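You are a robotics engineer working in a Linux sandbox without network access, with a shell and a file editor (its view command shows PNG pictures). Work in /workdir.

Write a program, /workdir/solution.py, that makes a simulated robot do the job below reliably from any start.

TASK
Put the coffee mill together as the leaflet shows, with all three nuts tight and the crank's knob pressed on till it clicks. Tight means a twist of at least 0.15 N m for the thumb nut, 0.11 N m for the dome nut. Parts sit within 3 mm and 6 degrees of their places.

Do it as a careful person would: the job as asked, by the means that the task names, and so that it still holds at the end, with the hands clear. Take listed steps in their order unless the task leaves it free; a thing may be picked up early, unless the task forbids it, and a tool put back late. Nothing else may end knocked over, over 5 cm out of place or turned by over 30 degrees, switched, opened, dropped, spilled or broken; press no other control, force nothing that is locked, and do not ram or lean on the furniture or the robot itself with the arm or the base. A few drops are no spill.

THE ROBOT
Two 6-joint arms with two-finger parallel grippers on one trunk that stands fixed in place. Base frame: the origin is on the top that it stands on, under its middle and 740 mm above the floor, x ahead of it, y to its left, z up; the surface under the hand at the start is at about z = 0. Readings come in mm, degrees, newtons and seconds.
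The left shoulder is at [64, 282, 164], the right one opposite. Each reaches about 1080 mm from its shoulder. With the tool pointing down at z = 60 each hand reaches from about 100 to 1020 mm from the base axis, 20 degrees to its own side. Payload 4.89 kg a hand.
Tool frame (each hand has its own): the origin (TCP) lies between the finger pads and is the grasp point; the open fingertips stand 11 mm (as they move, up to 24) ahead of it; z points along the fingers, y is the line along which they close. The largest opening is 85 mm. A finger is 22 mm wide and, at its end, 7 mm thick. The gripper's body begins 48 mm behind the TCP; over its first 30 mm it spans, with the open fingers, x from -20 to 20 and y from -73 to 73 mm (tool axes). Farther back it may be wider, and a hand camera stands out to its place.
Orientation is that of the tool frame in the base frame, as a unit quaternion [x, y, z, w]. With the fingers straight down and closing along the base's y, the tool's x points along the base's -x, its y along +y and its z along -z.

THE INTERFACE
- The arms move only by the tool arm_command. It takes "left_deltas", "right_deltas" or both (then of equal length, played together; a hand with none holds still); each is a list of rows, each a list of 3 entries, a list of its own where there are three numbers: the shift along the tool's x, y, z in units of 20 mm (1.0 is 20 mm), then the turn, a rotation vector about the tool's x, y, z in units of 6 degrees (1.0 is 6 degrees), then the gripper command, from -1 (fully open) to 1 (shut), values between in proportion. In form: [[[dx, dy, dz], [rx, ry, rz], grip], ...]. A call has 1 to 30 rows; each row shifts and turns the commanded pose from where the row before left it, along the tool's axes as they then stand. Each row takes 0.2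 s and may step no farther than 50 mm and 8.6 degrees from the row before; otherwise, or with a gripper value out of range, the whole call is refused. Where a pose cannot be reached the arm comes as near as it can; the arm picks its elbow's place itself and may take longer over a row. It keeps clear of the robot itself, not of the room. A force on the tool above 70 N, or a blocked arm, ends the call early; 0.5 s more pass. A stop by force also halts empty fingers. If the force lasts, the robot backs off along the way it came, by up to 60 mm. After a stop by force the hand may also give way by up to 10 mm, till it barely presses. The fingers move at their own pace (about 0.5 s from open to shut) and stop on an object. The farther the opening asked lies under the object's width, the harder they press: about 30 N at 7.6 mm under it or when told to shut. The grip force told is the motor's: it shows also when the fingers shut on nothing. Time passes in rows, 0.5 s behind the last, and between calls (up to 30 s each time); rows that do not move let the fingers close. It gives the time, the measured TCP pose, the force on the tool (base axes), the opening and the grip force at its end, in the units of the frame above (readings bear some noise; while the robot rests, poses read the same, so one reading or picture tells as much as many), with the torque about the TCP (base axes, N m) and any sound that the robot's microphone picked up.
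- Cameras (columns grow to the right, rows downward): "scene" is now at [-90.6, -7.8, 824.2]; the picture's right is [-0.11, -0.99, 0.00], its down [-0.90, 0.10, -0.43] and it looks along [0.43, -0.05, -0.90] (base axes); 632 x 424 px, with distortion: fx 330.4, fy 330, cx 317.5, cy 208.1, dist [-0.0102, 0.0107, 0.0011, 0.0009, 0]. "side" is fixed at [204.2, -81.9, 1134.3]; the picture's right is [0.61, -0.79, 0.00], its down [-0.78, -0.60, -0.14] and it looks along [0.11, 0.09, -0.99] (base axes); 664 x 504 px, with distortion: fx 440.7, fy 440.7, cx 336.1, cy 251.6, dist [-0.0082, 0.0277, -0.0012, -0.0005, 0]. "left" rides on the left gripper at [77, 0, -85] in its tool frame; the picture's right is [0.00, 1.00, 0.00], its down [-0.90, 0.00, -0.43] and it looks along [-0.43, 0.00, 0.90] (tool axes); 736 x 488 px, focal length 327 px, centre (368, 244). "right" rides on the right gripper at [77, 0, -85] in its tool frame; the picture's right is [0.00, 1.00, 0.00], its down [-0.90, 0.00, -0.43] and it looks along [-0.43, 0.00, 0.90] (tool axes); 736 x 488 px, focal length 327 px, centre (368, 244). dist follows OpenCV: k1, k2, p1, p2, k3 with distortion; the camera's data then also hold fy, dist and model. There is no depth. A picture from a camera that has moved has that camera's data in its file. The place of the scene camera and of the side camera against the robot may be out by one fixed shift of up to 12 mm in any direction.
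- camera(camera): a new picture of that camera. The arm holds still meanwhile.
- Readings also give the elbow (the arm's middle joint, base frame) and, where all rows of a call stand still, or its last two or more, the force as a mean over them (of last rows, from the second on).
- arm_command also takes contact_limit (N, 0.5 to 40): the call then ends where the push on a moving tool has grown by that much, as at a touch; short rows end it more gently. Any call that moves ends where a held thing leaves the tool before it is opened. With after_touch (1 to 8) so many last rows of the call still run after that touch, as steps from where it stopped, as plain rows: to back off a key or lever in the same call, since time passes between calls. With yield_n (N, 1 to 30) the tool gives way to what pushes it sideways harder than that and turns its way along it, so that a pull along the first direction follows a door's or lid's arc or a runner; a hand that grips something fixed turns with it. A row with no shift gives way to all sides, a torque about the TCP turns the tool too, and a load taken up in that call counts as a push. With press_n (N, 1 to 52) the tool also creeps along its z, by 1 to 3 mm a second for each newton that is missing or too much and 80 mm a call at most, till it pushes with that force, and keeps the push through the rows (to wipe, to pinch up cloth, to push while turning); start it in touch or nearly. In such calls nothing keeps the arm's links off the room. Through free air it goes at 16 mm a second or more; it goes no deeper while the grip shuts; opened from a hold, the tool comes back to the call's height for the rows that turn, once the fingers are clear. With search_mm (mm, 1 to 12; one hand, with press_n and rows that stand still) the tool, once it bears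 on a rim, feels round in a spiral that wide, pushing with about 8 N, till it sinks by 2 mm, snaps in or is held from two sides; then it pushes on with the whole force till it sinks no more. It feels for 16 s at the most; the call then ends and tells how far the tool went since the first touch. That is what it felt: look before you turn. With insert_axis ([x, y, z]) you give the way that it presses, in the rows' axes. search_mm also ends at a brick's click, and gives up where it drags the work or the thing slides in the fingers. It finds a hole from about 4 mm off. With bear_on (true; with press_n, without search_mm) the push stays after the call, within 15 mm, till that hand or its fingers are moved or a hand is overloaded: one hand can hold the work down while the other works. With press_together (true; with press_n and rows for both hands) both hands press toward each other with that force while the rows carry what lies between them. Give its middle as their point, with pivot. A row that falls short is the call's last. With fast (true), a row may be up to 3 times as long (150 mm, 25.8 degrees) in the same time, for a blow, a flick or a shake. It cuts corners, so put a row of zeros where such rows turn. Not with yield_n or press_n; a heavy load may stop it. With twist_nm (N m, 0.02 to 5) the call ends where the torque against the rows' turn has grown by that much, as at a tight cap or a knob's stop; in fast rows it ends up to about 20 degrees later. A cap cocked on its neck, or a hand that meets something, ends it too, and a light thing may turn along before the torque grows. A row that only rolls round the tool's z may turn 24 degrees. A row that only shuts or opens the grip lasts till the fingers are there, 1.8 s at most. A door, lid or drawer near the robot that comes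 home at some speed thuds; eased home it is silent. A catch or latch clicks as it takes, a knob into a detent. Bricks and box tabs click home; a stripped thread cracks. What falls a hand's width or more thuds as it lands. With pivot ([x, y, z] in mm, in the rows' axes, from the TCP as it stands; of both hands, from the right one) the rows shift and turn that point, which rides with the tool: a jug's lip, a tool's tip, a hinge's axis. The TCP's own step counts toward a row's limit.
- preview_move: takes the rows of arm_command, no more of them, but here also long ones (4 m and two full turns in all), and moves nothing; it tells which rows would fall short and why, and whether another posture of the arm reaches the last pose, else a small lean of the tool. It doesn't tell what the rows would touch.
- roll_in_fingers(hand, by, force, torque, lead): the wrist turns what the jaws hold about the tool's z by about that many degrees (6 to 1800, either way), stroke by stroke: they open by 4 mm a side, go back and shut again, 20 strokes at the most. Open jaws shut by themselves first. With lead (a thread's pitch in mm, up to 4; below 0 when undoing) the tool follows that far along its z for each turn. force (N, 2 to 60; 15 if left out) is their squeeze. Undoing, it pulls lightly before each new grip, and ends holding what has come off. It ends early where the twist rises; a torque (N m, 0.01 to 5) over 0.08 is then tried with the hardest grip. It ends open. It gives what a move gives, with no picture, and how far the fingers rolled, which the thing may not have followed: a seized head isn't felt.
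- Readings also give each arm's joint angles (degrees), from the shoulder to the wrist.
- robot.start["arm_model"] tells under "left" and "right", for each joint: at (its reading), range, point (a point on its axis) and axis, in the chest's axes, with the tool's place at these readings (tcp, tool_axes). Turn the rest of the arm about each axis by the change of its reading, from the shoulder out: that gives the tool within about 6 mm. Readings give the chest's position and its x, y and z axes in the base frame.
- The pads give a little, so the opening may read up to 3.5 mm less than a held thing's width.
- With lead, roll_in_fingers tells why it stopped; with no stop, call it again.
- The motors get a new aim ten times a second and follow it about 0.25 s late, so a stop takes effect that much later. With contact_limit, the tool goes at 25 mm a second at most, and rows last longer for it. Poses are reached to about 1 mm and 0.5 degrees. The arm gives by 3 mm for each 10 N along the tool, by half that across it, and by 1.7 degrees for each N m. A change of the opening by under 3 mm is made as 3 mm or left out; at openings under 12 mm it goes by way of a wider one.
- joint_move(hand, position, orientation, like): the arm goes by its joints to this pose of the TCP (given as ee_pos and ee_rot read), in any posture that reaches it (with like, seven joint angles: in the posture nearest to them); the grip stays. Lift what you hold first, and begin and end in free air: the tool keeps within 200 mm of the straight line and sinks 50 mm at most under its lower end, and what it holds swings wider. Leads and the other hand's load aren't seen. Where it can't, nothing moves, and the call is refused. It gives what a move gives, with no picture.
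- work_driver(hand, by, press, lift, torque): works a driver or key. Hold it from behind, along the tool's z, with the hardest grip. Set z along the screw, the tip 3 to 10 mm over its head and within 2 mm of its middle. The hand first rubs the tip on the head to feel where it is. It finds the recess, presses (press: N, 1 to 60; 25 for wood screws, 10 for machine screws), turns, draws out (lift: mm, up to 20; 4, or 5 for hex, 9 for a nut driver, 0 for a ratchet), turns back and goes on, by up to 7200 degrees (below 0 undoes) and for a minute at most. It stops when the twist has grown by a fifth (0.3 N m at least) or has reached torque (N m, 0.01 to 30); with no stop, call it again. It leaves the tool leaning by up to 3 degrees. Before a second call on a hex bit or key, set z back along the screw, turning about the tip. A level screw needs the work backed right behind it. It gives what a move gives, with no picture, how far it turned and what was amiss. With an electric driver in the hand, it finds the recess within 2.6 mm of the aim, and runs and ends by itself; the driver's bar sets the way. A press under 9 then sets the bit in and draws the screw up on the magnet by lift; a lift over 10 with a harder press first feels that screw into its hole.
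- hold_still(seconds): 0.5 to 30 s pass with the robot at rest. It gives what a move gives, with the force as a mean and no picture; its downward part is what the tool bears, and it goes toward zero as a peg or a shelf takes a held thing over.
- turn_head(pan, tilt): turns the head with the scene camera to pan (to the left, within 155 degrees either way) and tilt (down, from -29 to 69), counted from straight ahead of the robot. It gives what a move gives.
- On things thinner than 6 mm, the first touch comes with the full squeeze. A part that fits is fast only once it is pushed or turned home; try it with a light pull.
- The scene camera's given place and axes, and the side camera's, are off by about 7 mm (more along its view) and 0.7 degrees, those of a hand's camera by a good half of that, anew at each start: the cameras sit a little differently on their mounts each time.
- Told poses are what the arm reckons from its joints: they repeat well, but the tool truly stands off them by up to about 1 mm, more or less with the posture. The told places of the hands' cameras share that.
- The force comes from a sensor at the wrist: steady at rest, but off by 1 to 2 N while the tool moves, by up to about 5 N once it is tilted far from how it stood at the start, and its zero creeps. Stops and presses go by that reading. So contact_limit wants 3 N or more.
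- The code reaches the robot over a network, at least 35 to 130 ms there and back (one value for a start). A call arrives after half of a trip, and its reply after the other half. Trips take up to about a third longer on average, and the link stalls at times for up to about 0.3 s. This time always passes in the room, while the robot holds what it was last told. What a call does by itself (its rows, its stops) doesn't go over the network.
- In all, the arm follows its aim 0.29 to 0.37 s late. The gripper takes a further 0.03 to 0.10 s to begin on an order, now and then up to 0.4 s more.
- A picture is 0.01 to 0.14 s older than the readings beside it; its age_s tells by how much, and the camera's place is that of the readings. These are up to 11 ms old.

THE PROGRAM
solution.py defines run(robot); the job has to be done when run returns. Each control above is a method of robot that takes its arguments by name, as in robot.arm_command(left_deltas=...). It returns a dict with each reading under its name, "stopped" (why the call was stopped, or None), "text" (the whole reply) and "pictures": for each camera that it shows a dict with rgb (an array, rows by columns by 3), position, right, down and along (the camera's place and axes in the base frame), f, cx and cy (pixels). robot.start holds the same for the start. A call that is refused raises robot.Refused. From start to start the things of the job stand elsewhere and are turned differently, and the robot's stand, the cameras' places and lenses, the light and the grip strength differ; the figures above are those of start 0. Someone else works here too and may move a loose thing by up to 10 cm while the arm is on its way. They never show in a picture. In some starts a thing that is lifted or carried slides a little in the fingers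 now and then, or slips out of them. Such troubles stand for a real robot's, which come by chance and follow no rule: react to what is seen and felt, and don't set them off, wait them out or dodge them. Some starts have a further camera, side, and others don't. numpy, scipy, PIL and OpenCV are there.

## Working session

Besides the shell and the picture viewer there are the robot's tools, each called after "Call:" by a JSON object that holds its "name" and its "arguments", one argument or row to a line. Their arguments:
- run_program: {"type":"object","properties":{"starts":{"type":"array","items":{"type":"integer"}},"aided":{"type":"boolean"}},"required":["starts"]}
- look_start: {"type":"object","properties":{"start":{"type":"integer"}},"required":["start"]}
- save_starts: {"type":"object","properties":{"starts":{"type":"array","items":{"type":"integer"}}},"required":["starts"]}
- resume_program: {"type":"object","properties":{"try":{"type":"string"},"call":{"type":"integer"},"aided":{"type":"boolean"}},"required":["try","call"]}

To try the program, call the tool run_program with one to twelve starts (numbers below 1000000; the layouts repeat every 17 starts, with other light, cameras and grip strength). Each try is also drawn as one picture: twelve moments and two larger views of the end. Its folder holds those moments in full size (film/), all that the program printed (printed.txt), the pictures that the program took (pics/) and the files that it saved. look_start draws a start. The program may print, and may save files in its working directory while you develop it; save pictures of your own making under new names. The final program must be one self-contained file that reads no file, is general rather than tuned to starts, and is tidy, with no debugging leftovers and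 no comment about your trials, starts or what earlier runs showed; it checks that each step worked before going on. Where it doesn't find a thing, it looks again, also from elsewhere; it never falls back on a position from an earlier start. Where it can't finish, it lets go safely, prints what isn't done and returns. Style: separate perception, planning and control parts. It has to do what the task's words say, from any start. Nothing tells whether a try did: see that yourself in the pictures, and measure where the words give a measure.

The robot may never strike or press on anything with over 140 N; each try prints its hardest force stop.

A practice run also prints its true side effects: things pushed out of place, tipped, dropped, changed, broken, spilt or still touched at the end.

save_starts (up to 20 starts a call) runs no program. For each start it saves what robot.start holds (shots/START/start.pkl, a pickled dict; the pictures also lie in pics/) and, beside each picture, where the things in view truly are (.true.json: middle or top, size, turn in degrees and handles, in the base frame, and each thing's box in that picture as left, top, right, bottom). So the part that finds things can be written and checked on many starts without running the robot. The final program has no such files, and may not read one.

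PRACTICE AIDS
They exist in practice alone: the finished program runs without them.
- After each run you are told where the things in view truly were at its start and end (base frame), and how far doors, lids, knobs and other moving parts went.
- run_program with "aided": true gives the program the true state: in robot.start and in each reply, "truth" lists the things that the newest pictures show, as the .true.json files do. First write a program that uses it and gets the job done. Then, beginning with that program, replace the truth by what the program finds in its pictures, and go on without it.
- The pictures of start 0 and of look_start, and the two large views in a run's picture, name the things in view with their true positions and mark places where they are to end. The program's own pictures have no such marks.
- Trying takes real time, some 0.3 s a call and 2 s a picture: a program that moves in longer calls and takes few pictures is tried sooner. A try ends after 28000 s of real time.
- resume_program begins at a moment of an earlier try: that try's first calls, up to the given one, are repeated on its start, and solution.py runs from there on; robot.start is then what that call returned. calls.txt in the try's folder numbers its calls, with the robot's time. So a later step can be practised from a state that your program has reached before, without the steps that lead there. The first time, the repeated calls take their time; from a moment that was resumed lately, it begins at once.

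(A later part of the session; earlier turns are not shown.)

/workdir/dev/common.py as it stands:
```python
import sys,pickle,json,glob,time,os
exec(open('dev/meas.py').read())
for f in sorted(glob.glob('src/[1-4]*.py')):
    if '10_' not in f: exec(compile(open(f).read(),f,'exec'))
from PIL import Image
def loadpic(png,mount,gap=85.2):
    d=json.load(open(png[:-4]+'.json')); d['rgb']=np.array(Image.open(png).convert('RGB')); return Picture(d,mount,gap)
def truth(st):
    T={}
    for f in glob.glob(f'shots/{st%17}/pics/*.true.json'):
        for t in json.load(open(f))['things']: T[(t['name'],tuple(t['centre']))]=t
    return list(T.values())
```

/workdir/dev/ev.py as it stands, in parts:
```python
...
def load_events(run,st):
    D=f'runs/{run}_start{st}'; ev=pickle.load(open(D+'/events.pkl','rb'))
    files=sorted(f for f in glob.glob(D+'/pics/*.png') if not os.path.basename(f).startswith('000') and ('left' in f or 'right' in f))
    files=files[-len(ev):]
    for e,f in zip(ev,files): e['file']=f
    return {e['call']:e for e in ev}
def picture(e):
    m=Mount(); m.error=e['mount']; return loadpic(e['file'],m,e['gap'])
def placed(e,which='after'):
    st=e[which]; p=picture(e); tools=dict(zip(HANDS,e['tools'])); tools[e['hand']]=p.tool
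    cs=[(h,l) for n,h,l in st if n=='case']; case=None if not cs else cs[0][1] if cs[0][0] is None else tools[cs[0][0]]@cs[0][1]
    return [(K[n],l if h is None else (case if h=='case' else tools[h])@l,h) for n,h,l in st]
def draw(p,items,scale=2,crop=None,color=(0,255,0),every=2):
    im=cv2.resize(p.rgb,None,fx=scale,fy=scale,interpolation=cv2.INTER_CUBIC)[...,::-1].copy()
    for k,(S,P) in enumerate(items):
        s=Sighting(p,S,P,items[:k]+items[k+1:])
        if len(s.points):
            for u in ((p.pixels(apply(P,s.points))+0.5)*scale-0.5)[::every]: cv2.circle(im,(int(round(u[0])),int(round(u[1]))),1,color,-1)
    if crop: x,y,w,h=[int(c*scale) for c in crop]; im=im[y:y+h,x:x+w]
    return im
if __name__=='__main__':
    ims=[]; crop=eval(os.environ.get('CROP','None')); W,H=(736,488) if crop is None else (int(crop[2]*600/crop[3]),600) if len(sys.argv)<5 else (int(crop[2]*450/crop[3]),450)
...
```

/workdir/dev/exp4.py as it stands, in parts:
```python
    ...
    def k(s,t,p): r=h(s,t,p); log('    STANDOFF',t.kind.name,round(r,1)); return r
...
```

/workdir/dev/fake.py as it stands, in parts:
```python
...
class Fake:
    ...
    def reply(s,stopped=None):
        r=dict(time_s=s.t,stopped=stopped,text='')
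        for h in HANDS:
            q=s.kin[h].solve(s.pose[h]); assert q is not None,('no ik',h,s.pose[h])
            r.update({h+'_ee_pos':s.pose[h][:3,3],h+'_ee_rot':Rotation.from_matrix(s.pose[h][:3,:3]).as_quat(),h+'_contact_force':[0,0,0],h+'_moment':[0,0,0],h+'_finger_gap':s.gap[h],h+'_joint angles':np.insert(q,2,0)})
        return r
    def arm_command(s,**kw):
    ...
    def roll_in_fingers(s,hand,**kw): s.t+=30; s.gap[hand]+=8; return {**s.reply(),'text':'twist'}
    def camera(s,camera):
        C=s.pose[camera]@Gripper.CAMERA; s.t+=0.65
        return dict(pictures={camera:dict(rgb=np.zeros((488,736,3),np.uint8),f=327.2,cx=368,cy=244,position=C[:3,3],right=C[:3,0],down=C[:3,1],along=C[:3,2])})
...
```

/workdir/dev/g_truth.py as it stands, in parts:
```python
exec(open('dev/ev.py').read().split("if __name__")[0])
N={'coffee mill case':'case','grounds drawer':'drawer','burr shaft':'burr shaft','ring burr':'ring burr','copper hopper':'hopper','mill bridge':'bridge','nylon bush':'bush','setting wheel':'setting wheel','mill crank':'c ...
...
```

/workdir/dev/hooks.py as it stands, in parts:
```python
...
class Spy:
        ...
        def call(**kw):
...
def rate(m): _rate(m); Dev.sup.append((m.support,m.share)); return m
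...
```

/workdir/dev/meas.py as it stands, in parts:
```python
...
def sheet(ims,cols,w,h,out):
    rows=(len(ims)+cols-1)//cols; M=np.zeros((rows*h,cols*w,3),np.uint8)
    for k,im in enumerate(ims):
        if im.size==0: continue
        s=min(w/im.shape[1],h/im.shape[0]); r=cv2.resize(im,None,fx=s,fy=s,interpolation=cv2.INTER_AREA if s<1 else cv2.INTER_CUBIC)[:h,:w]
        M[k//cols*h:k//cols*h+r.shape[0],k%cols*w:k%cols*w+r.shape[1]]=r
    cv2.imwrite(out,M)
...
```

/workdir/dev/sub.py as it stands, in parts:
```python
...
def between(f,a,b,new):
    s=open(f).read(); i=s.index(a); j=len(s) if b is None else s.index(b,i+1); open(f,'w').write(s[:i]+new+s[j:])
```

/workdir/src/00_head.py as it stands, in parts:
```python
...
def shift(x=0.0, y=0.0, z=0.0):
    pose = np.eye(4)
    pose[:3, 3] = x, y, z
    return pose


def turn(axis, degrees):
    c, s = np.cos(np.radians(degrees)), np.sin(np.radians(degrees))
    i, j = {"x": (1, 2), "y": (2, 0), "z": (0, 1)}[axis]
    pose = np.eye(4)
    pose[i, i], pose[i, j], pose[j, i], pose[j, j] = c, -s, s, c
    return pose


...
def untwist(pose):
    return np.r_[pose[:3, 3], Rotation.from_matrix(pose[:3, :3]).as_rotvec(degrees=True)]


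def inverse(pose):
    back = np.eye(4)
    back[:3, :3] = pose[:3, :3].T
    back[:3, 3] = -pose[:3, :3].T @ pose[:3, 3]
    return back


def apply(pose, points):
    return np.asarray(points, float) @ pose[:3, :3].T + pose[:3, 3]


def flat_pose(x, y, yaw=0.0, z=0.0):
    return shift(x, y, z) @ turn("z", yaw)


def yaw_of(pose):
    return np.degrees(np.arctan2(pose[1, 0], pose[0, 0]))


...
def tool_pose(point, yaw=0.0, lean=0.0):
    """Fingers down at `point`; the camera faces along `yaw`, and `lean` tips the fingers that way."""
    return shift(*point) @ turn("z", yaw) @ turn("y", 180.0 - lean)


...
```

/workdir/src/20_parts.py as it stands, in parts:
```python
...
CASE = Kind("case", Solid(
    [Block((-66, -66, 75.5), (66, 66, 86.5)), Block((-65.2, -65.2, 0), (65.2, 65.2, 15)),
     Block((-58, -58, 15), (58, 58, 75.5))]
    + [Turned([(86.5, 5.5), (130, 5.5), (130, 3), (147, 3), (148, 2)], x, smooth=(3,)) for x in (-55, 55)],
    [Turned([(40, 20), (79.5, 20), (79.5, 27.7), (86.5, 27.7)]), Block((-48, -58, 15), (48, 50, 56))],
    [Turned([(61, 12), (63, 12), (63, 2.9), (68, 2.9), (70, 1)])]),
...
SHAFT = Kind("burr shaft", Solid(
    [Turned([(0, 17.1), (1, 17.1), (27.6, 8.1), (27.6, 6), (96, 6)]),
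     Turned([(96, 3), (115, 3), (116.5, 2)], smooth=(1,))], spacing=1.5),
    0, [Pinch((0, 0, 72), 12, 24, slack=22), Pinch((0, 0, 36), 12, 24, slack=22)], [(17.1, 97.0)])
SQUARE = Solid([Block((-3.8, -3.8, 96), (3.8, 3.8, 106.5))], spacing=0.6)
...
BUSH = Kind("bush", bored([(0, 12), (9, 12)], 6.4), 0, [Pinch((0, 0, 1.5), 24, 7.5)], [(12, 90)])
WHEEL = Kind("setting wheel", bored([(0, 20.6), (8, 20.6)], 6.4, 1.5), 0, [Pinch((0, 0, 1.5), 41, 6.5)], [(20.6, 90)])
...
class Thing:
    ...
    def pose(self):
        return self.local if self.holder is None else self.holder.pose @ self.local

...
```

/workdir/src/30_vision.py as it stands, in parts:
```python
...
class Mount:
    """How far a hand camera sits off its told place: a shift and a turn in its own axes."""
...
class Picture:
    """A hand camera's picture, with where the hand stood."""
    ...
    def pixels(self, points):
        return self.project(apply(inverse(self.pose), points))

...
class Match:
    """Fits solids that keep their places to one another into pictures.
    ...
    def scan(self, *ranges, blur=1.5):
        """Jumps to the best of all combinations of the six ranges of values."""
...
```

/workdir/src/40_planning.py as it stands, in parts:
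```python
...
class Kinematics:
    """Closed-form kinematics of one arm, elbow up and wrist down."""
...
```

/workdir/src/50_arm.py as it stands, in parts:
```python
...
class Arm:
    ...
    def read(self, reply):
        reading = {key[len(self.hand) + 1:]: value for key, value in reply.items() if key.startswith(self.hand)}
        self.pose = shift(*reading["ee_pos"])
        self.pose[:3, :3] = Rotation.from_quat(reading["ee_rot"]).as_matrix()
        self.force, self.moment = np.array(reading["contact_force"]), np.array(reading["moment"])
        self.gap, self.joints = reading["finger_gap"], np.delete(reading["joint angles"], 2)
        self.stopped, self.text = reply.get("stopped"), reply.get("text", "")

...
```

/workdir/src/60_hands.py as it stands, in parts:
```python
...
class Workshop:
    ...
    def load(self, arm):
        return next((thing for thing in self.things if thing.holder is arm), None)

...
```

View /workdir/v/e.png

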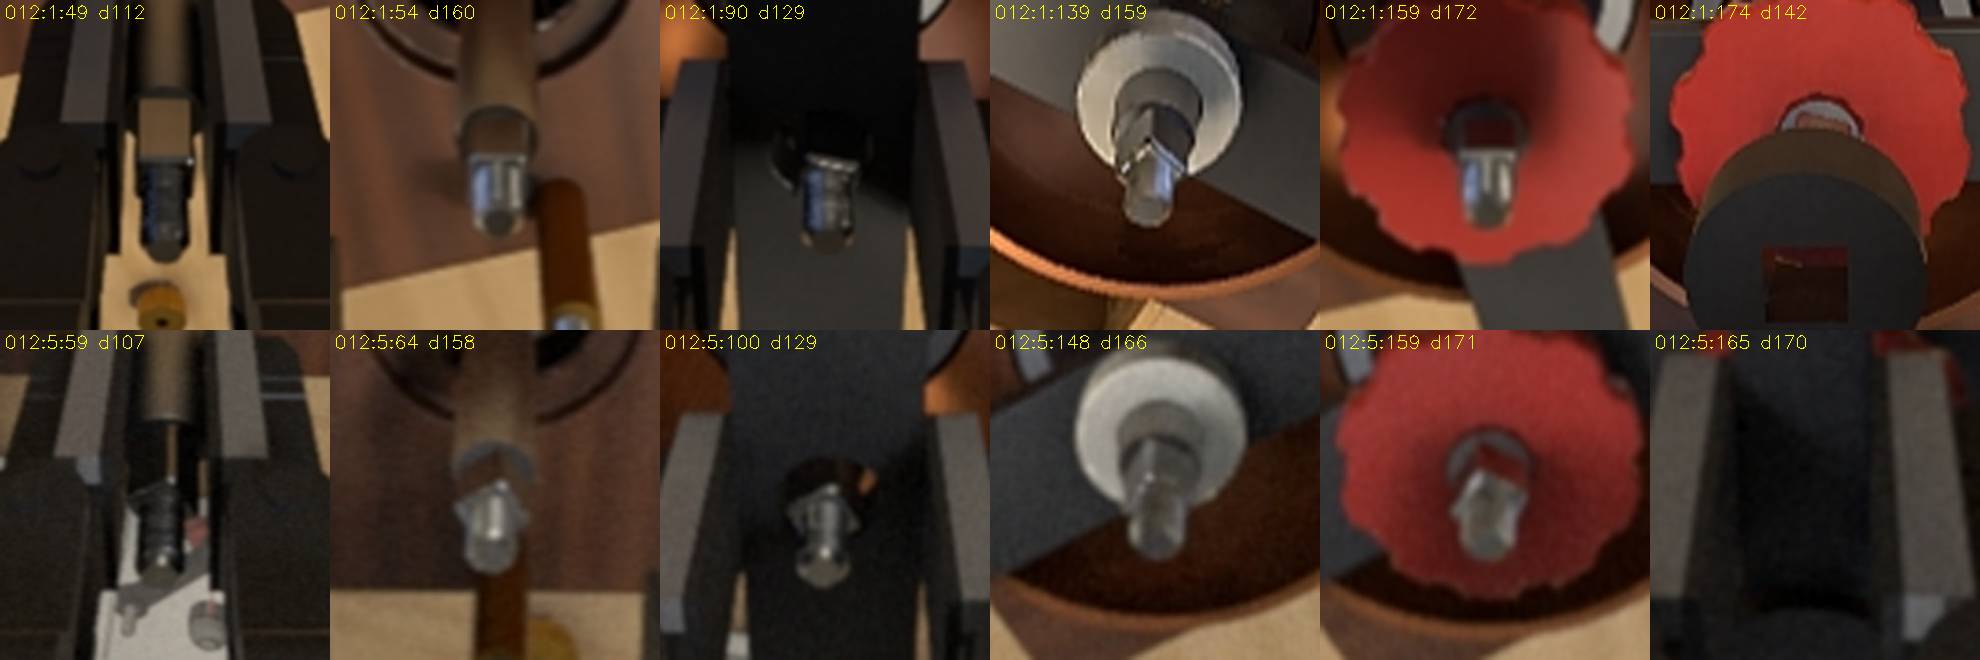

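```bash
cd /workdir && cat > dev/evc.py <<'EOF'
# evc.py kind run:st:call[:n|:b] ... close-ups round a part
exec(open('dev/ev.py').read().split("if __name__")[0])
ims=[]; kind=eval(sys.argv[1])
for a in sys.argv[2:]:
    run,st,c=a.split(':')[:3]; e=load_events(run,st)[int(c)]; p=picture(e); items=placed(e,'before' if a.endswith(':b') else 'after')
    P=min([P for k,P,h in items if k is kind],key=lambda P:np.linalg.norm(P[:3,3]-p.tool[:3,3])); m=apply(P,kind.solid.middle); u=p.pixels(m); d=np.linalg.norm(p.pose[:3,3]-m); r=int(kind.solid.radius*1.25*327/d)
    S=6 if r<70 else 3; im=draw(p,[] if a.endswith(':n') else [(k.solid,P) for k,P,h in items],S,None,every=1)
    im=cv2.getRectSubPix(im,(2*r*S,2*r*S),tuple(map(float,(u+0.5)*S))); im=cv2.resize(im,(380,380),interpolation=cv2.INTER_AREA); cv2.putText(im,a,(4,18),0,0.6,(0,255,255),1); ims.append(im)
sheet(ims,min(len(ims),5),380,380,os.environ.get('OUT','v/e.png'))
EOF
OUT=v/a.png python3 dev/evc.py BUSH 012:1:130 012:1:134 012:1:134:n 012:5:139 012:5:143:b; OUT=v/b.png python3 dev/evc.py DOME_NUT 012:1:184 012:1:184:b 012:1:188 012:1:188:n 012:1:198:n;  python3 -c "
import cv2,numpy as np; cv2.imwrite('v/e.png',np.vstack([cv2.imread('v/a.png'),cv2.imread('v/b.png')]))"
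cat > /tmp/sq2.py <<'EOF'
exec(open('dev/ev.py').read().split("if __name__")[0])
for a in sys.argv[1:]:
    run,st,c=a.split(':'); e=load_events(run,st)[int(c)]; p=picture(e); items=placed(e)
    P=[P for k,P,h in items if k is SHAFT][0]; C=[P for k,P,h in items if k is CASE][0]; P=flat_pose(*P[:2,3],yaw_of(C),P[2,3])
    others=[(k.solid,Q) for k,Q,h in items if k in(SHAFT,WHEEL,BUSH)]
    sp=np.arange(-1.5,1.6,.25); out=[]
    for y in range(-45,45,6):
        m=Match([(SQUARE,P@turn('z',y))],P,[p],others).scan(sp,sp,0,0,0,0,blur=0.5).rate(); out.append(m.support)
    print(a,' '.join(f'{100*o:3.0f}' for o in out),'best',-45+6*np.argmax(out))
EOF
python3 /tmp/sq2.py 012:1:54 012:1:139 012:1:159 012:1:158 012:5:64 012:5:148 012:5:159 2>&1 | tail -8
```

```text
012:1:54  27  30  39  54  66  68  65  56  29  31  29  25  22  23  24 best -15
012:1:139  21  24  24  36  39  41  41  35  40  38  29  31  27  10  25 best -9
012:1:159   8  17  30  36  48  55  56  46  30  15   5   1   1  -1   1 best -9
Traceback (most recent call last):
  File "/tmp/sq2.py", line 3, in <module>
    run,st,c=a.split(':'); e=load_events(run,st)[int(c)]; p=picture(e); items=placed(e)
                             ~~~~~~~~~~~~~~~~~~~^^^^^^^^
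KeyError: 158
```

View /workdir/v/e.png

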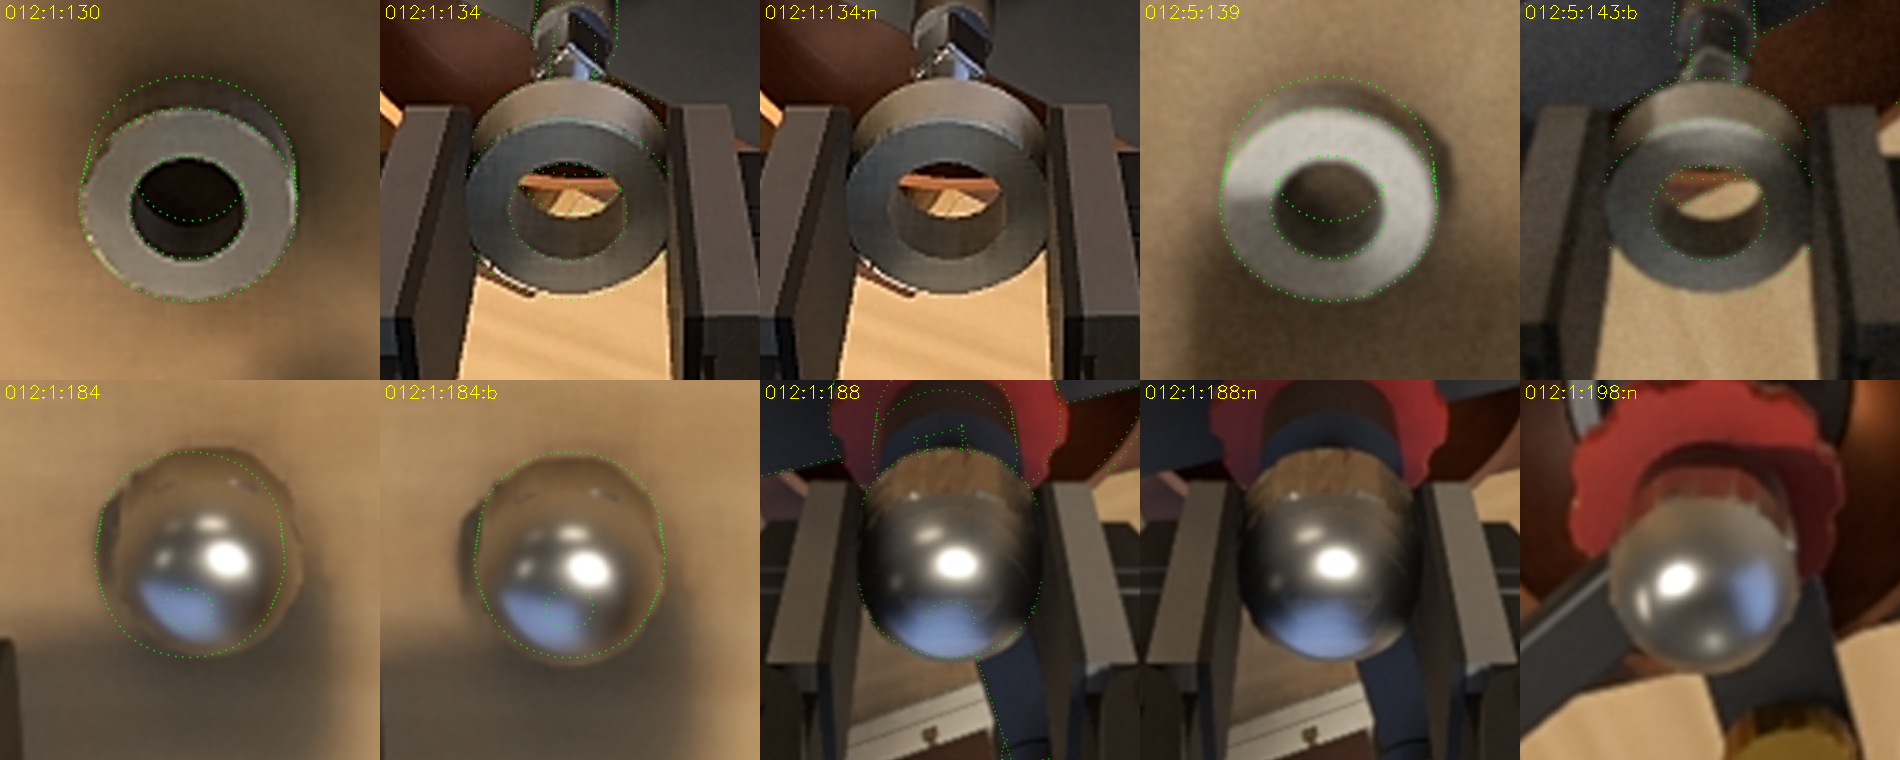

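```bash
cd /workdir && ls runs/012_start1/film | tail -4; python3 - <<'EOF'
import cv2,glob,json
f=sorted(glob.glob('runs/012_start1/film/*'))
im=cv2.imread('runs/012_start1/film.png'); print(im.shape); h=im.shape[0]; cv2.imwrite('v/e.png',im[int(h*0.55):])
T={}
for g in glob.glob('shots/1/pics/*.true.json'):
    for t in json.load(open(g))['things']: T[(t['name'],tuple(t['centre']))]=t
for t in T.values(): print(t['name'],t['centre'],t['size'],t['yaw'],end=' | ')
EOF
grep "^\[199" runs/012_start1/log.txt | head -1 | cut -c1-500
```

```text
08_377s.png
09_444s.png
10_609s.png
11_743s.png
(1000, 1280, 3)
coffee mill case [333.0, -72.0, 74.0] [132.0, 132.0, 148.0] -97.0 | grounds drawer [374.0, 89.0, 23.0] [104.0, 132.0, 45.0] 87.0 | burr shaft [329.0, -273.0, 58.0] [34.0, 34.0, 117.0] 61.0 | ring burr [150.0, 50.0, 10.0] [54.0, 54.0, 20.0] 44.0 | copper hopper [524.0, -351.0, 20.0] [94.0, 92.0, 40.0] -133.0 | mill bridge [252.0, 116.0, 5.0] [134.0, 24.0, 9.0] -85.0 | nylon bush [451.0, -12.0, 5.0] [24.0, 24.0, 9.0] 54.0 | setting wheel [208.0, -305.0, 4.0] [42.0, 40.0, 8.0] -131.0 | mill crank [125.0, 178.0, 13.0] [107.0, 24.0, 26.0] -52.0 | thumb nut [439.0, 193.0, 7.0] [24.0, 24.0, 14.0] 86.0 | thumb nut [304.0, 254.0, 7.0] [24.0, 24.0, 14.0] -147.0 | dome nut [219.0, -198.0, 10.0] [26.0, 26.0, 20.0] -88.0 | crank knob [322.0, -354.0, 15.0] [32.0, 32.0, 42.0] -60.0 | mill leaflet [623.0, -26.0, 133.0] [420.0, 193.0, 265.0] -88.0 | [199 743s] arm_ r 18  pos (330.0 -368.2 81.7) F (-1.3 -1.6 -1.1) M (0.20 -0.05 -0.20) gap 49.6 | the right wrist leant on something, up to 20 N / stops so far: 1 / stopped in row 18 (right hand): the arm was blocked (hand on something outside); the commanded pose is now the measured one
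```

View /workdir/v/e.png

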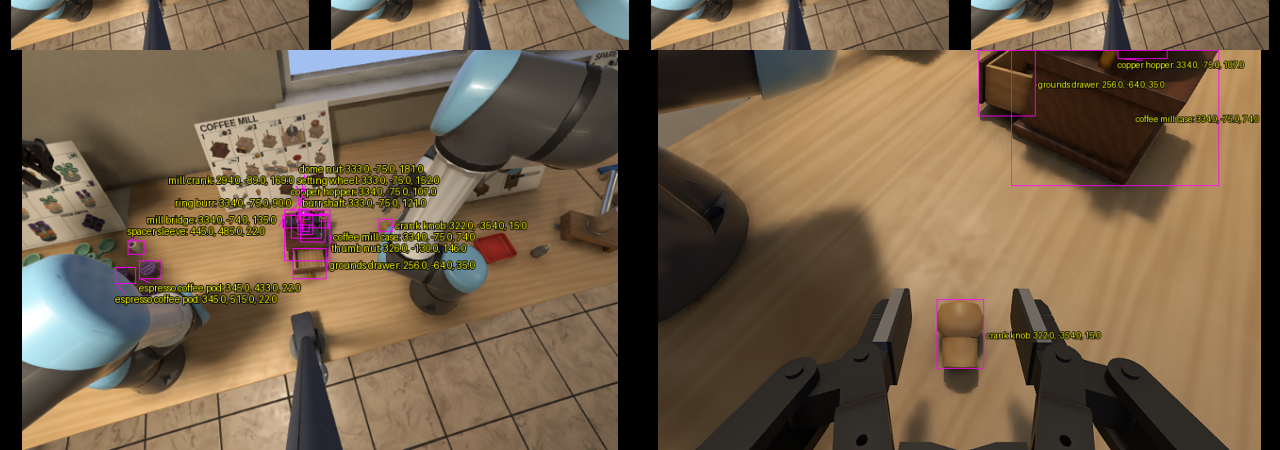

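```bash
cd /workdir && cat > src/50_arm.py <<'EOF'


# =============================================================================
# Control
# =============================================================================

class Arm:
    """One arm: sends its commands and keeps track of where it was told to be."""
    STROKE = 312.0

    def __init__(self, robot, hand):
        self.robot, self.hand = robot, hand
        self.kinematics, self.mount = Kinematics(robot.start, hand), Mount()
        self.parking = tool_pose((420, -460 * self.kinematics.side, 380))
        self.read(robot.start)
        self.aim, self.opening, self.grasp = self.pose, 85.0, None

    def read(self, reply):
        reading = {key[len(self.hand) + 1:]: value for key, value in reply.items() if key.startswith(self.hand)}
        self.pose = shift(*reading["ee_pos"])
        self.pose[:3, :3] = Rotation.from_quat(reading["ee_rot"]).as_matrix()
        self.force, self.moment = np.array(reading["contact_force"]), np.array(reading["moment"])
        self.gap, self.joints = reading["finger_gap"], np.delete(reading["joint angles"], 2)
        self.stopped, self.text = reply.get("stopped"), reply.get("text", "")

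    @property
    def parked(self):
        return np.linalg.norm(self.aim[:3, 3] - self.parking[:3, 3]) < 10

    @property
    def wound(self):
        """How far the wrist is rolled from its middle, in the sense that tightens a nut."""
        return self.kinematics.side * self.joints[5]

    def heard(self, sound):
        return any(line.startswith("heard") and sound in line for line in self.text.splitlines())

    def play(self, poses, **options):
        """Runs the tool through these poses; tells whether it got to the last."""
        for first in range(0, len(poses), 30):
            rows = []
            for pose in poses[first:first + 30]:
                step, self.aim = untwist(inverse(self.aim) @ pose).round(6), pose
                rows.append([list(step[:3] / 20), list(step[3:] / 6), float(1 - self.opening / 42.5)])
            self.read(self.robot.arm_command(**{self.hand + "_deltas": rows}, **options))
            miss = untwist(inverse(self.aim) @ self.pose)
            slack = 1 + np.abs(rows[-1][:2]).max()
            if self.stopped or np.linalg.norm(miss[:3]) > 3.5 * slack or np.linalg.norm(miss[3:]) > 2.5 * slack:
                self.aim = self.pose
                return False
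        return True

    def move(self, *poses):
        stops = [self.aim, *poses]
        return self.play([pose for a, b in zip(stops, stops[1:]) for pose in between(a, b)] + stops[-1:])

    def feel(self, *poses, force=5.0, step=5.0):
        """Moves slowly through the poses and stops at a touch; tells whether it got to the last.

        The tool rests a little off its aim; the same offset is taken out of the new aims.
        """
        lag = np.clip(self.aim[:3, 3] - self.pose[:3, 3], -1.2, 1.2)
        stops = [self.aim] + [shift(*lag) @ pose for pose in poses]
        return self.play([pose for a, b in zip(stops, stops[1:]) for pose in between(a, b, step)], contact_limit=force)

    def press(self, force, poses=None, **options):
        """Pushes straight down, standing still otherwise or going through the poses."""
        axis = [float(value) for value in -self.aim[2, :3]]
        self.play(poses or [self.aim] * 3, press_n=force, insert_axis=axis, **options)
        self.aim = self.pose

    def jaws(self, opening):
        self.opening = float(np.clip(opening, 0, 85))
        self.play([self.aim])

    def spin(self, degrees, opening, first=None, **options):
        """Sets the jaws, goes to the pose `first` if one is given, and rolls the wrist."""
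        self.opening, start = opening, self.aim if first is None else first
        angles = np.linspace(0, degrees, 2 + int(abs(degrees) / 23.9))
        return self.play([self.aim] + [start @ turn("z", angle) for angle in angles], **options)

    def roll(self, degrees, **options):
        self.read(self.robot.roll_in_fingers(hand=self.hand, by=degrees, **options))
        self.aim, self.opening = self.pose, float(np.clip(self.gap, 0, 85))

    def look(self):
        picture = Picture(self.robot.camera(camera=self.hand)["pictures"][self.hand], self.mount, self.gap)
        self.pose = picture.tool
        return picture
EOF
grep -n "heard\|twist at" runs/012_start*/calls.txt runs/012_start*/log.txt | head -5 | cut -c1-260; python3 - <<'EOF'
import json,glob
for st in (4,7,9):
    T={}
    for g in glob.glob(f'shots/{st}/pics/*.true.json'):
        for t in json.load(open(g))['things']: T[(t['name'],tuple(t['centre']))]=t
    print(st,[(t['name'],t['centre'],t['size'],t['yaw']) for t in T.values() if any(k in t['name'] for k in(('bridge','leaflet') if st!=9 else ('wheel',)))])
import collections
C=collections.defaultdict(list)
for st in range(17):
    T={}
    for g in glob.glob(f'shots/{st}/pics/*.true.json'):
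        for t in json.load(open(g))['things']: T[(t['name'],tuple(t['centre']))]=t
    for t in T.values():
        if not any(k in t['name'] for k in('case','drawer','burr','hopper','mill','bush','wheel','nut','knob')): C[t['name']].append((st,*map(int,t['centre']),*map(int,t['size'])))
for k,v in C.items(): print(k,len(v),sorted(v,key=lambda a:abs(a[2]))[:4])
EOF
```

```text
runs/012_start1/log.txt:162:[108 358s] roll r 0 {'by': 1800, 'force': 15, 'torque': 0.22, 'lead': 1.0} pos (325.7 -128.0 163.5) F (0.5 0.2 -0.2) M (-0.05 0.05 0.00) gap 36.0 | fingers rolled: 206.0 / strokes: 4 / stopped: the twist at the wrist rose to the tor
runs/012_start5/log.txt:172:[116 272s] roll r 0 {'by': 1800, 'force': 15, 'torque': 0.22, 'lead': 1.0} pos (390.1 21.7 170.7) F (0.0 -0.5 1.1) M (0.09 0.01 -0.03) gap 0.0 | heard: thud / fingers rolled: 200.0 / strokes: 2 / stopped: the grip shut on nothing
runs/012_start5/log.txt:201:[134 446s] roll r 0 {'by': 1800, 'force': 15, 'torque': 0.22, 'lead': 1.0} pos (289.3 -10.8 162.4) F (0.4 -0.7 0.9) M (0.10 0.06 0.01) gap 34.3 | fingers rolled: 240.0 / strokes: 4 / stopped: the twist at the wrist rose to the torqu
4 [('mill bridge', [480.0, -42.0, 5.0], [134.0, 24.0, 9.0], 82.0), ('mill leaflet', [627.0, -124.0, 133.0], [420.0, 193.0, 265.0], -90.0)]
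7 [('mill bridge', [422.0, 197.0, 5.0], [134.0, 24.0, 9.0], -95.0), ('mill leaflet', [562.0, 34.0, 133.0], [420.0, 193.0, 265.0], -90.0)]
9 [('setting wheel', [186.0, -327.0, 4.0], [42.0, 40.0, 8.0], -143.0)]
spacer sleeve 6 [(11, 445, 485, 22, 26, 26, 44), (0, 395, 535, 22, 26, 26, 44), (6, 445, 535, 22, 26, 26, 44), (7, 395, 535, 22, 26, 26, 44)]
espresso coffee pod 4 [(11, 345, 433, 22, 49, 48, 44), (0, 295, 483, 22, 49, 48, 44), (6, 345, 483, 22, 49, 48, 44), (14, 345, 483, 22, 49, 48, 44)]
tap leaflet 5 [(15, 384, -720, 133, 420, 193, 265), (2, 434, -770, 133, 420, 193, 265), (8, 384, -770, 133, 420, 193, 265), (10, 434, -770, 133, 420, 193, 265)]
carousel leaflet 1 [(3, 636, 840, 133, 420, 193, 265)]
```

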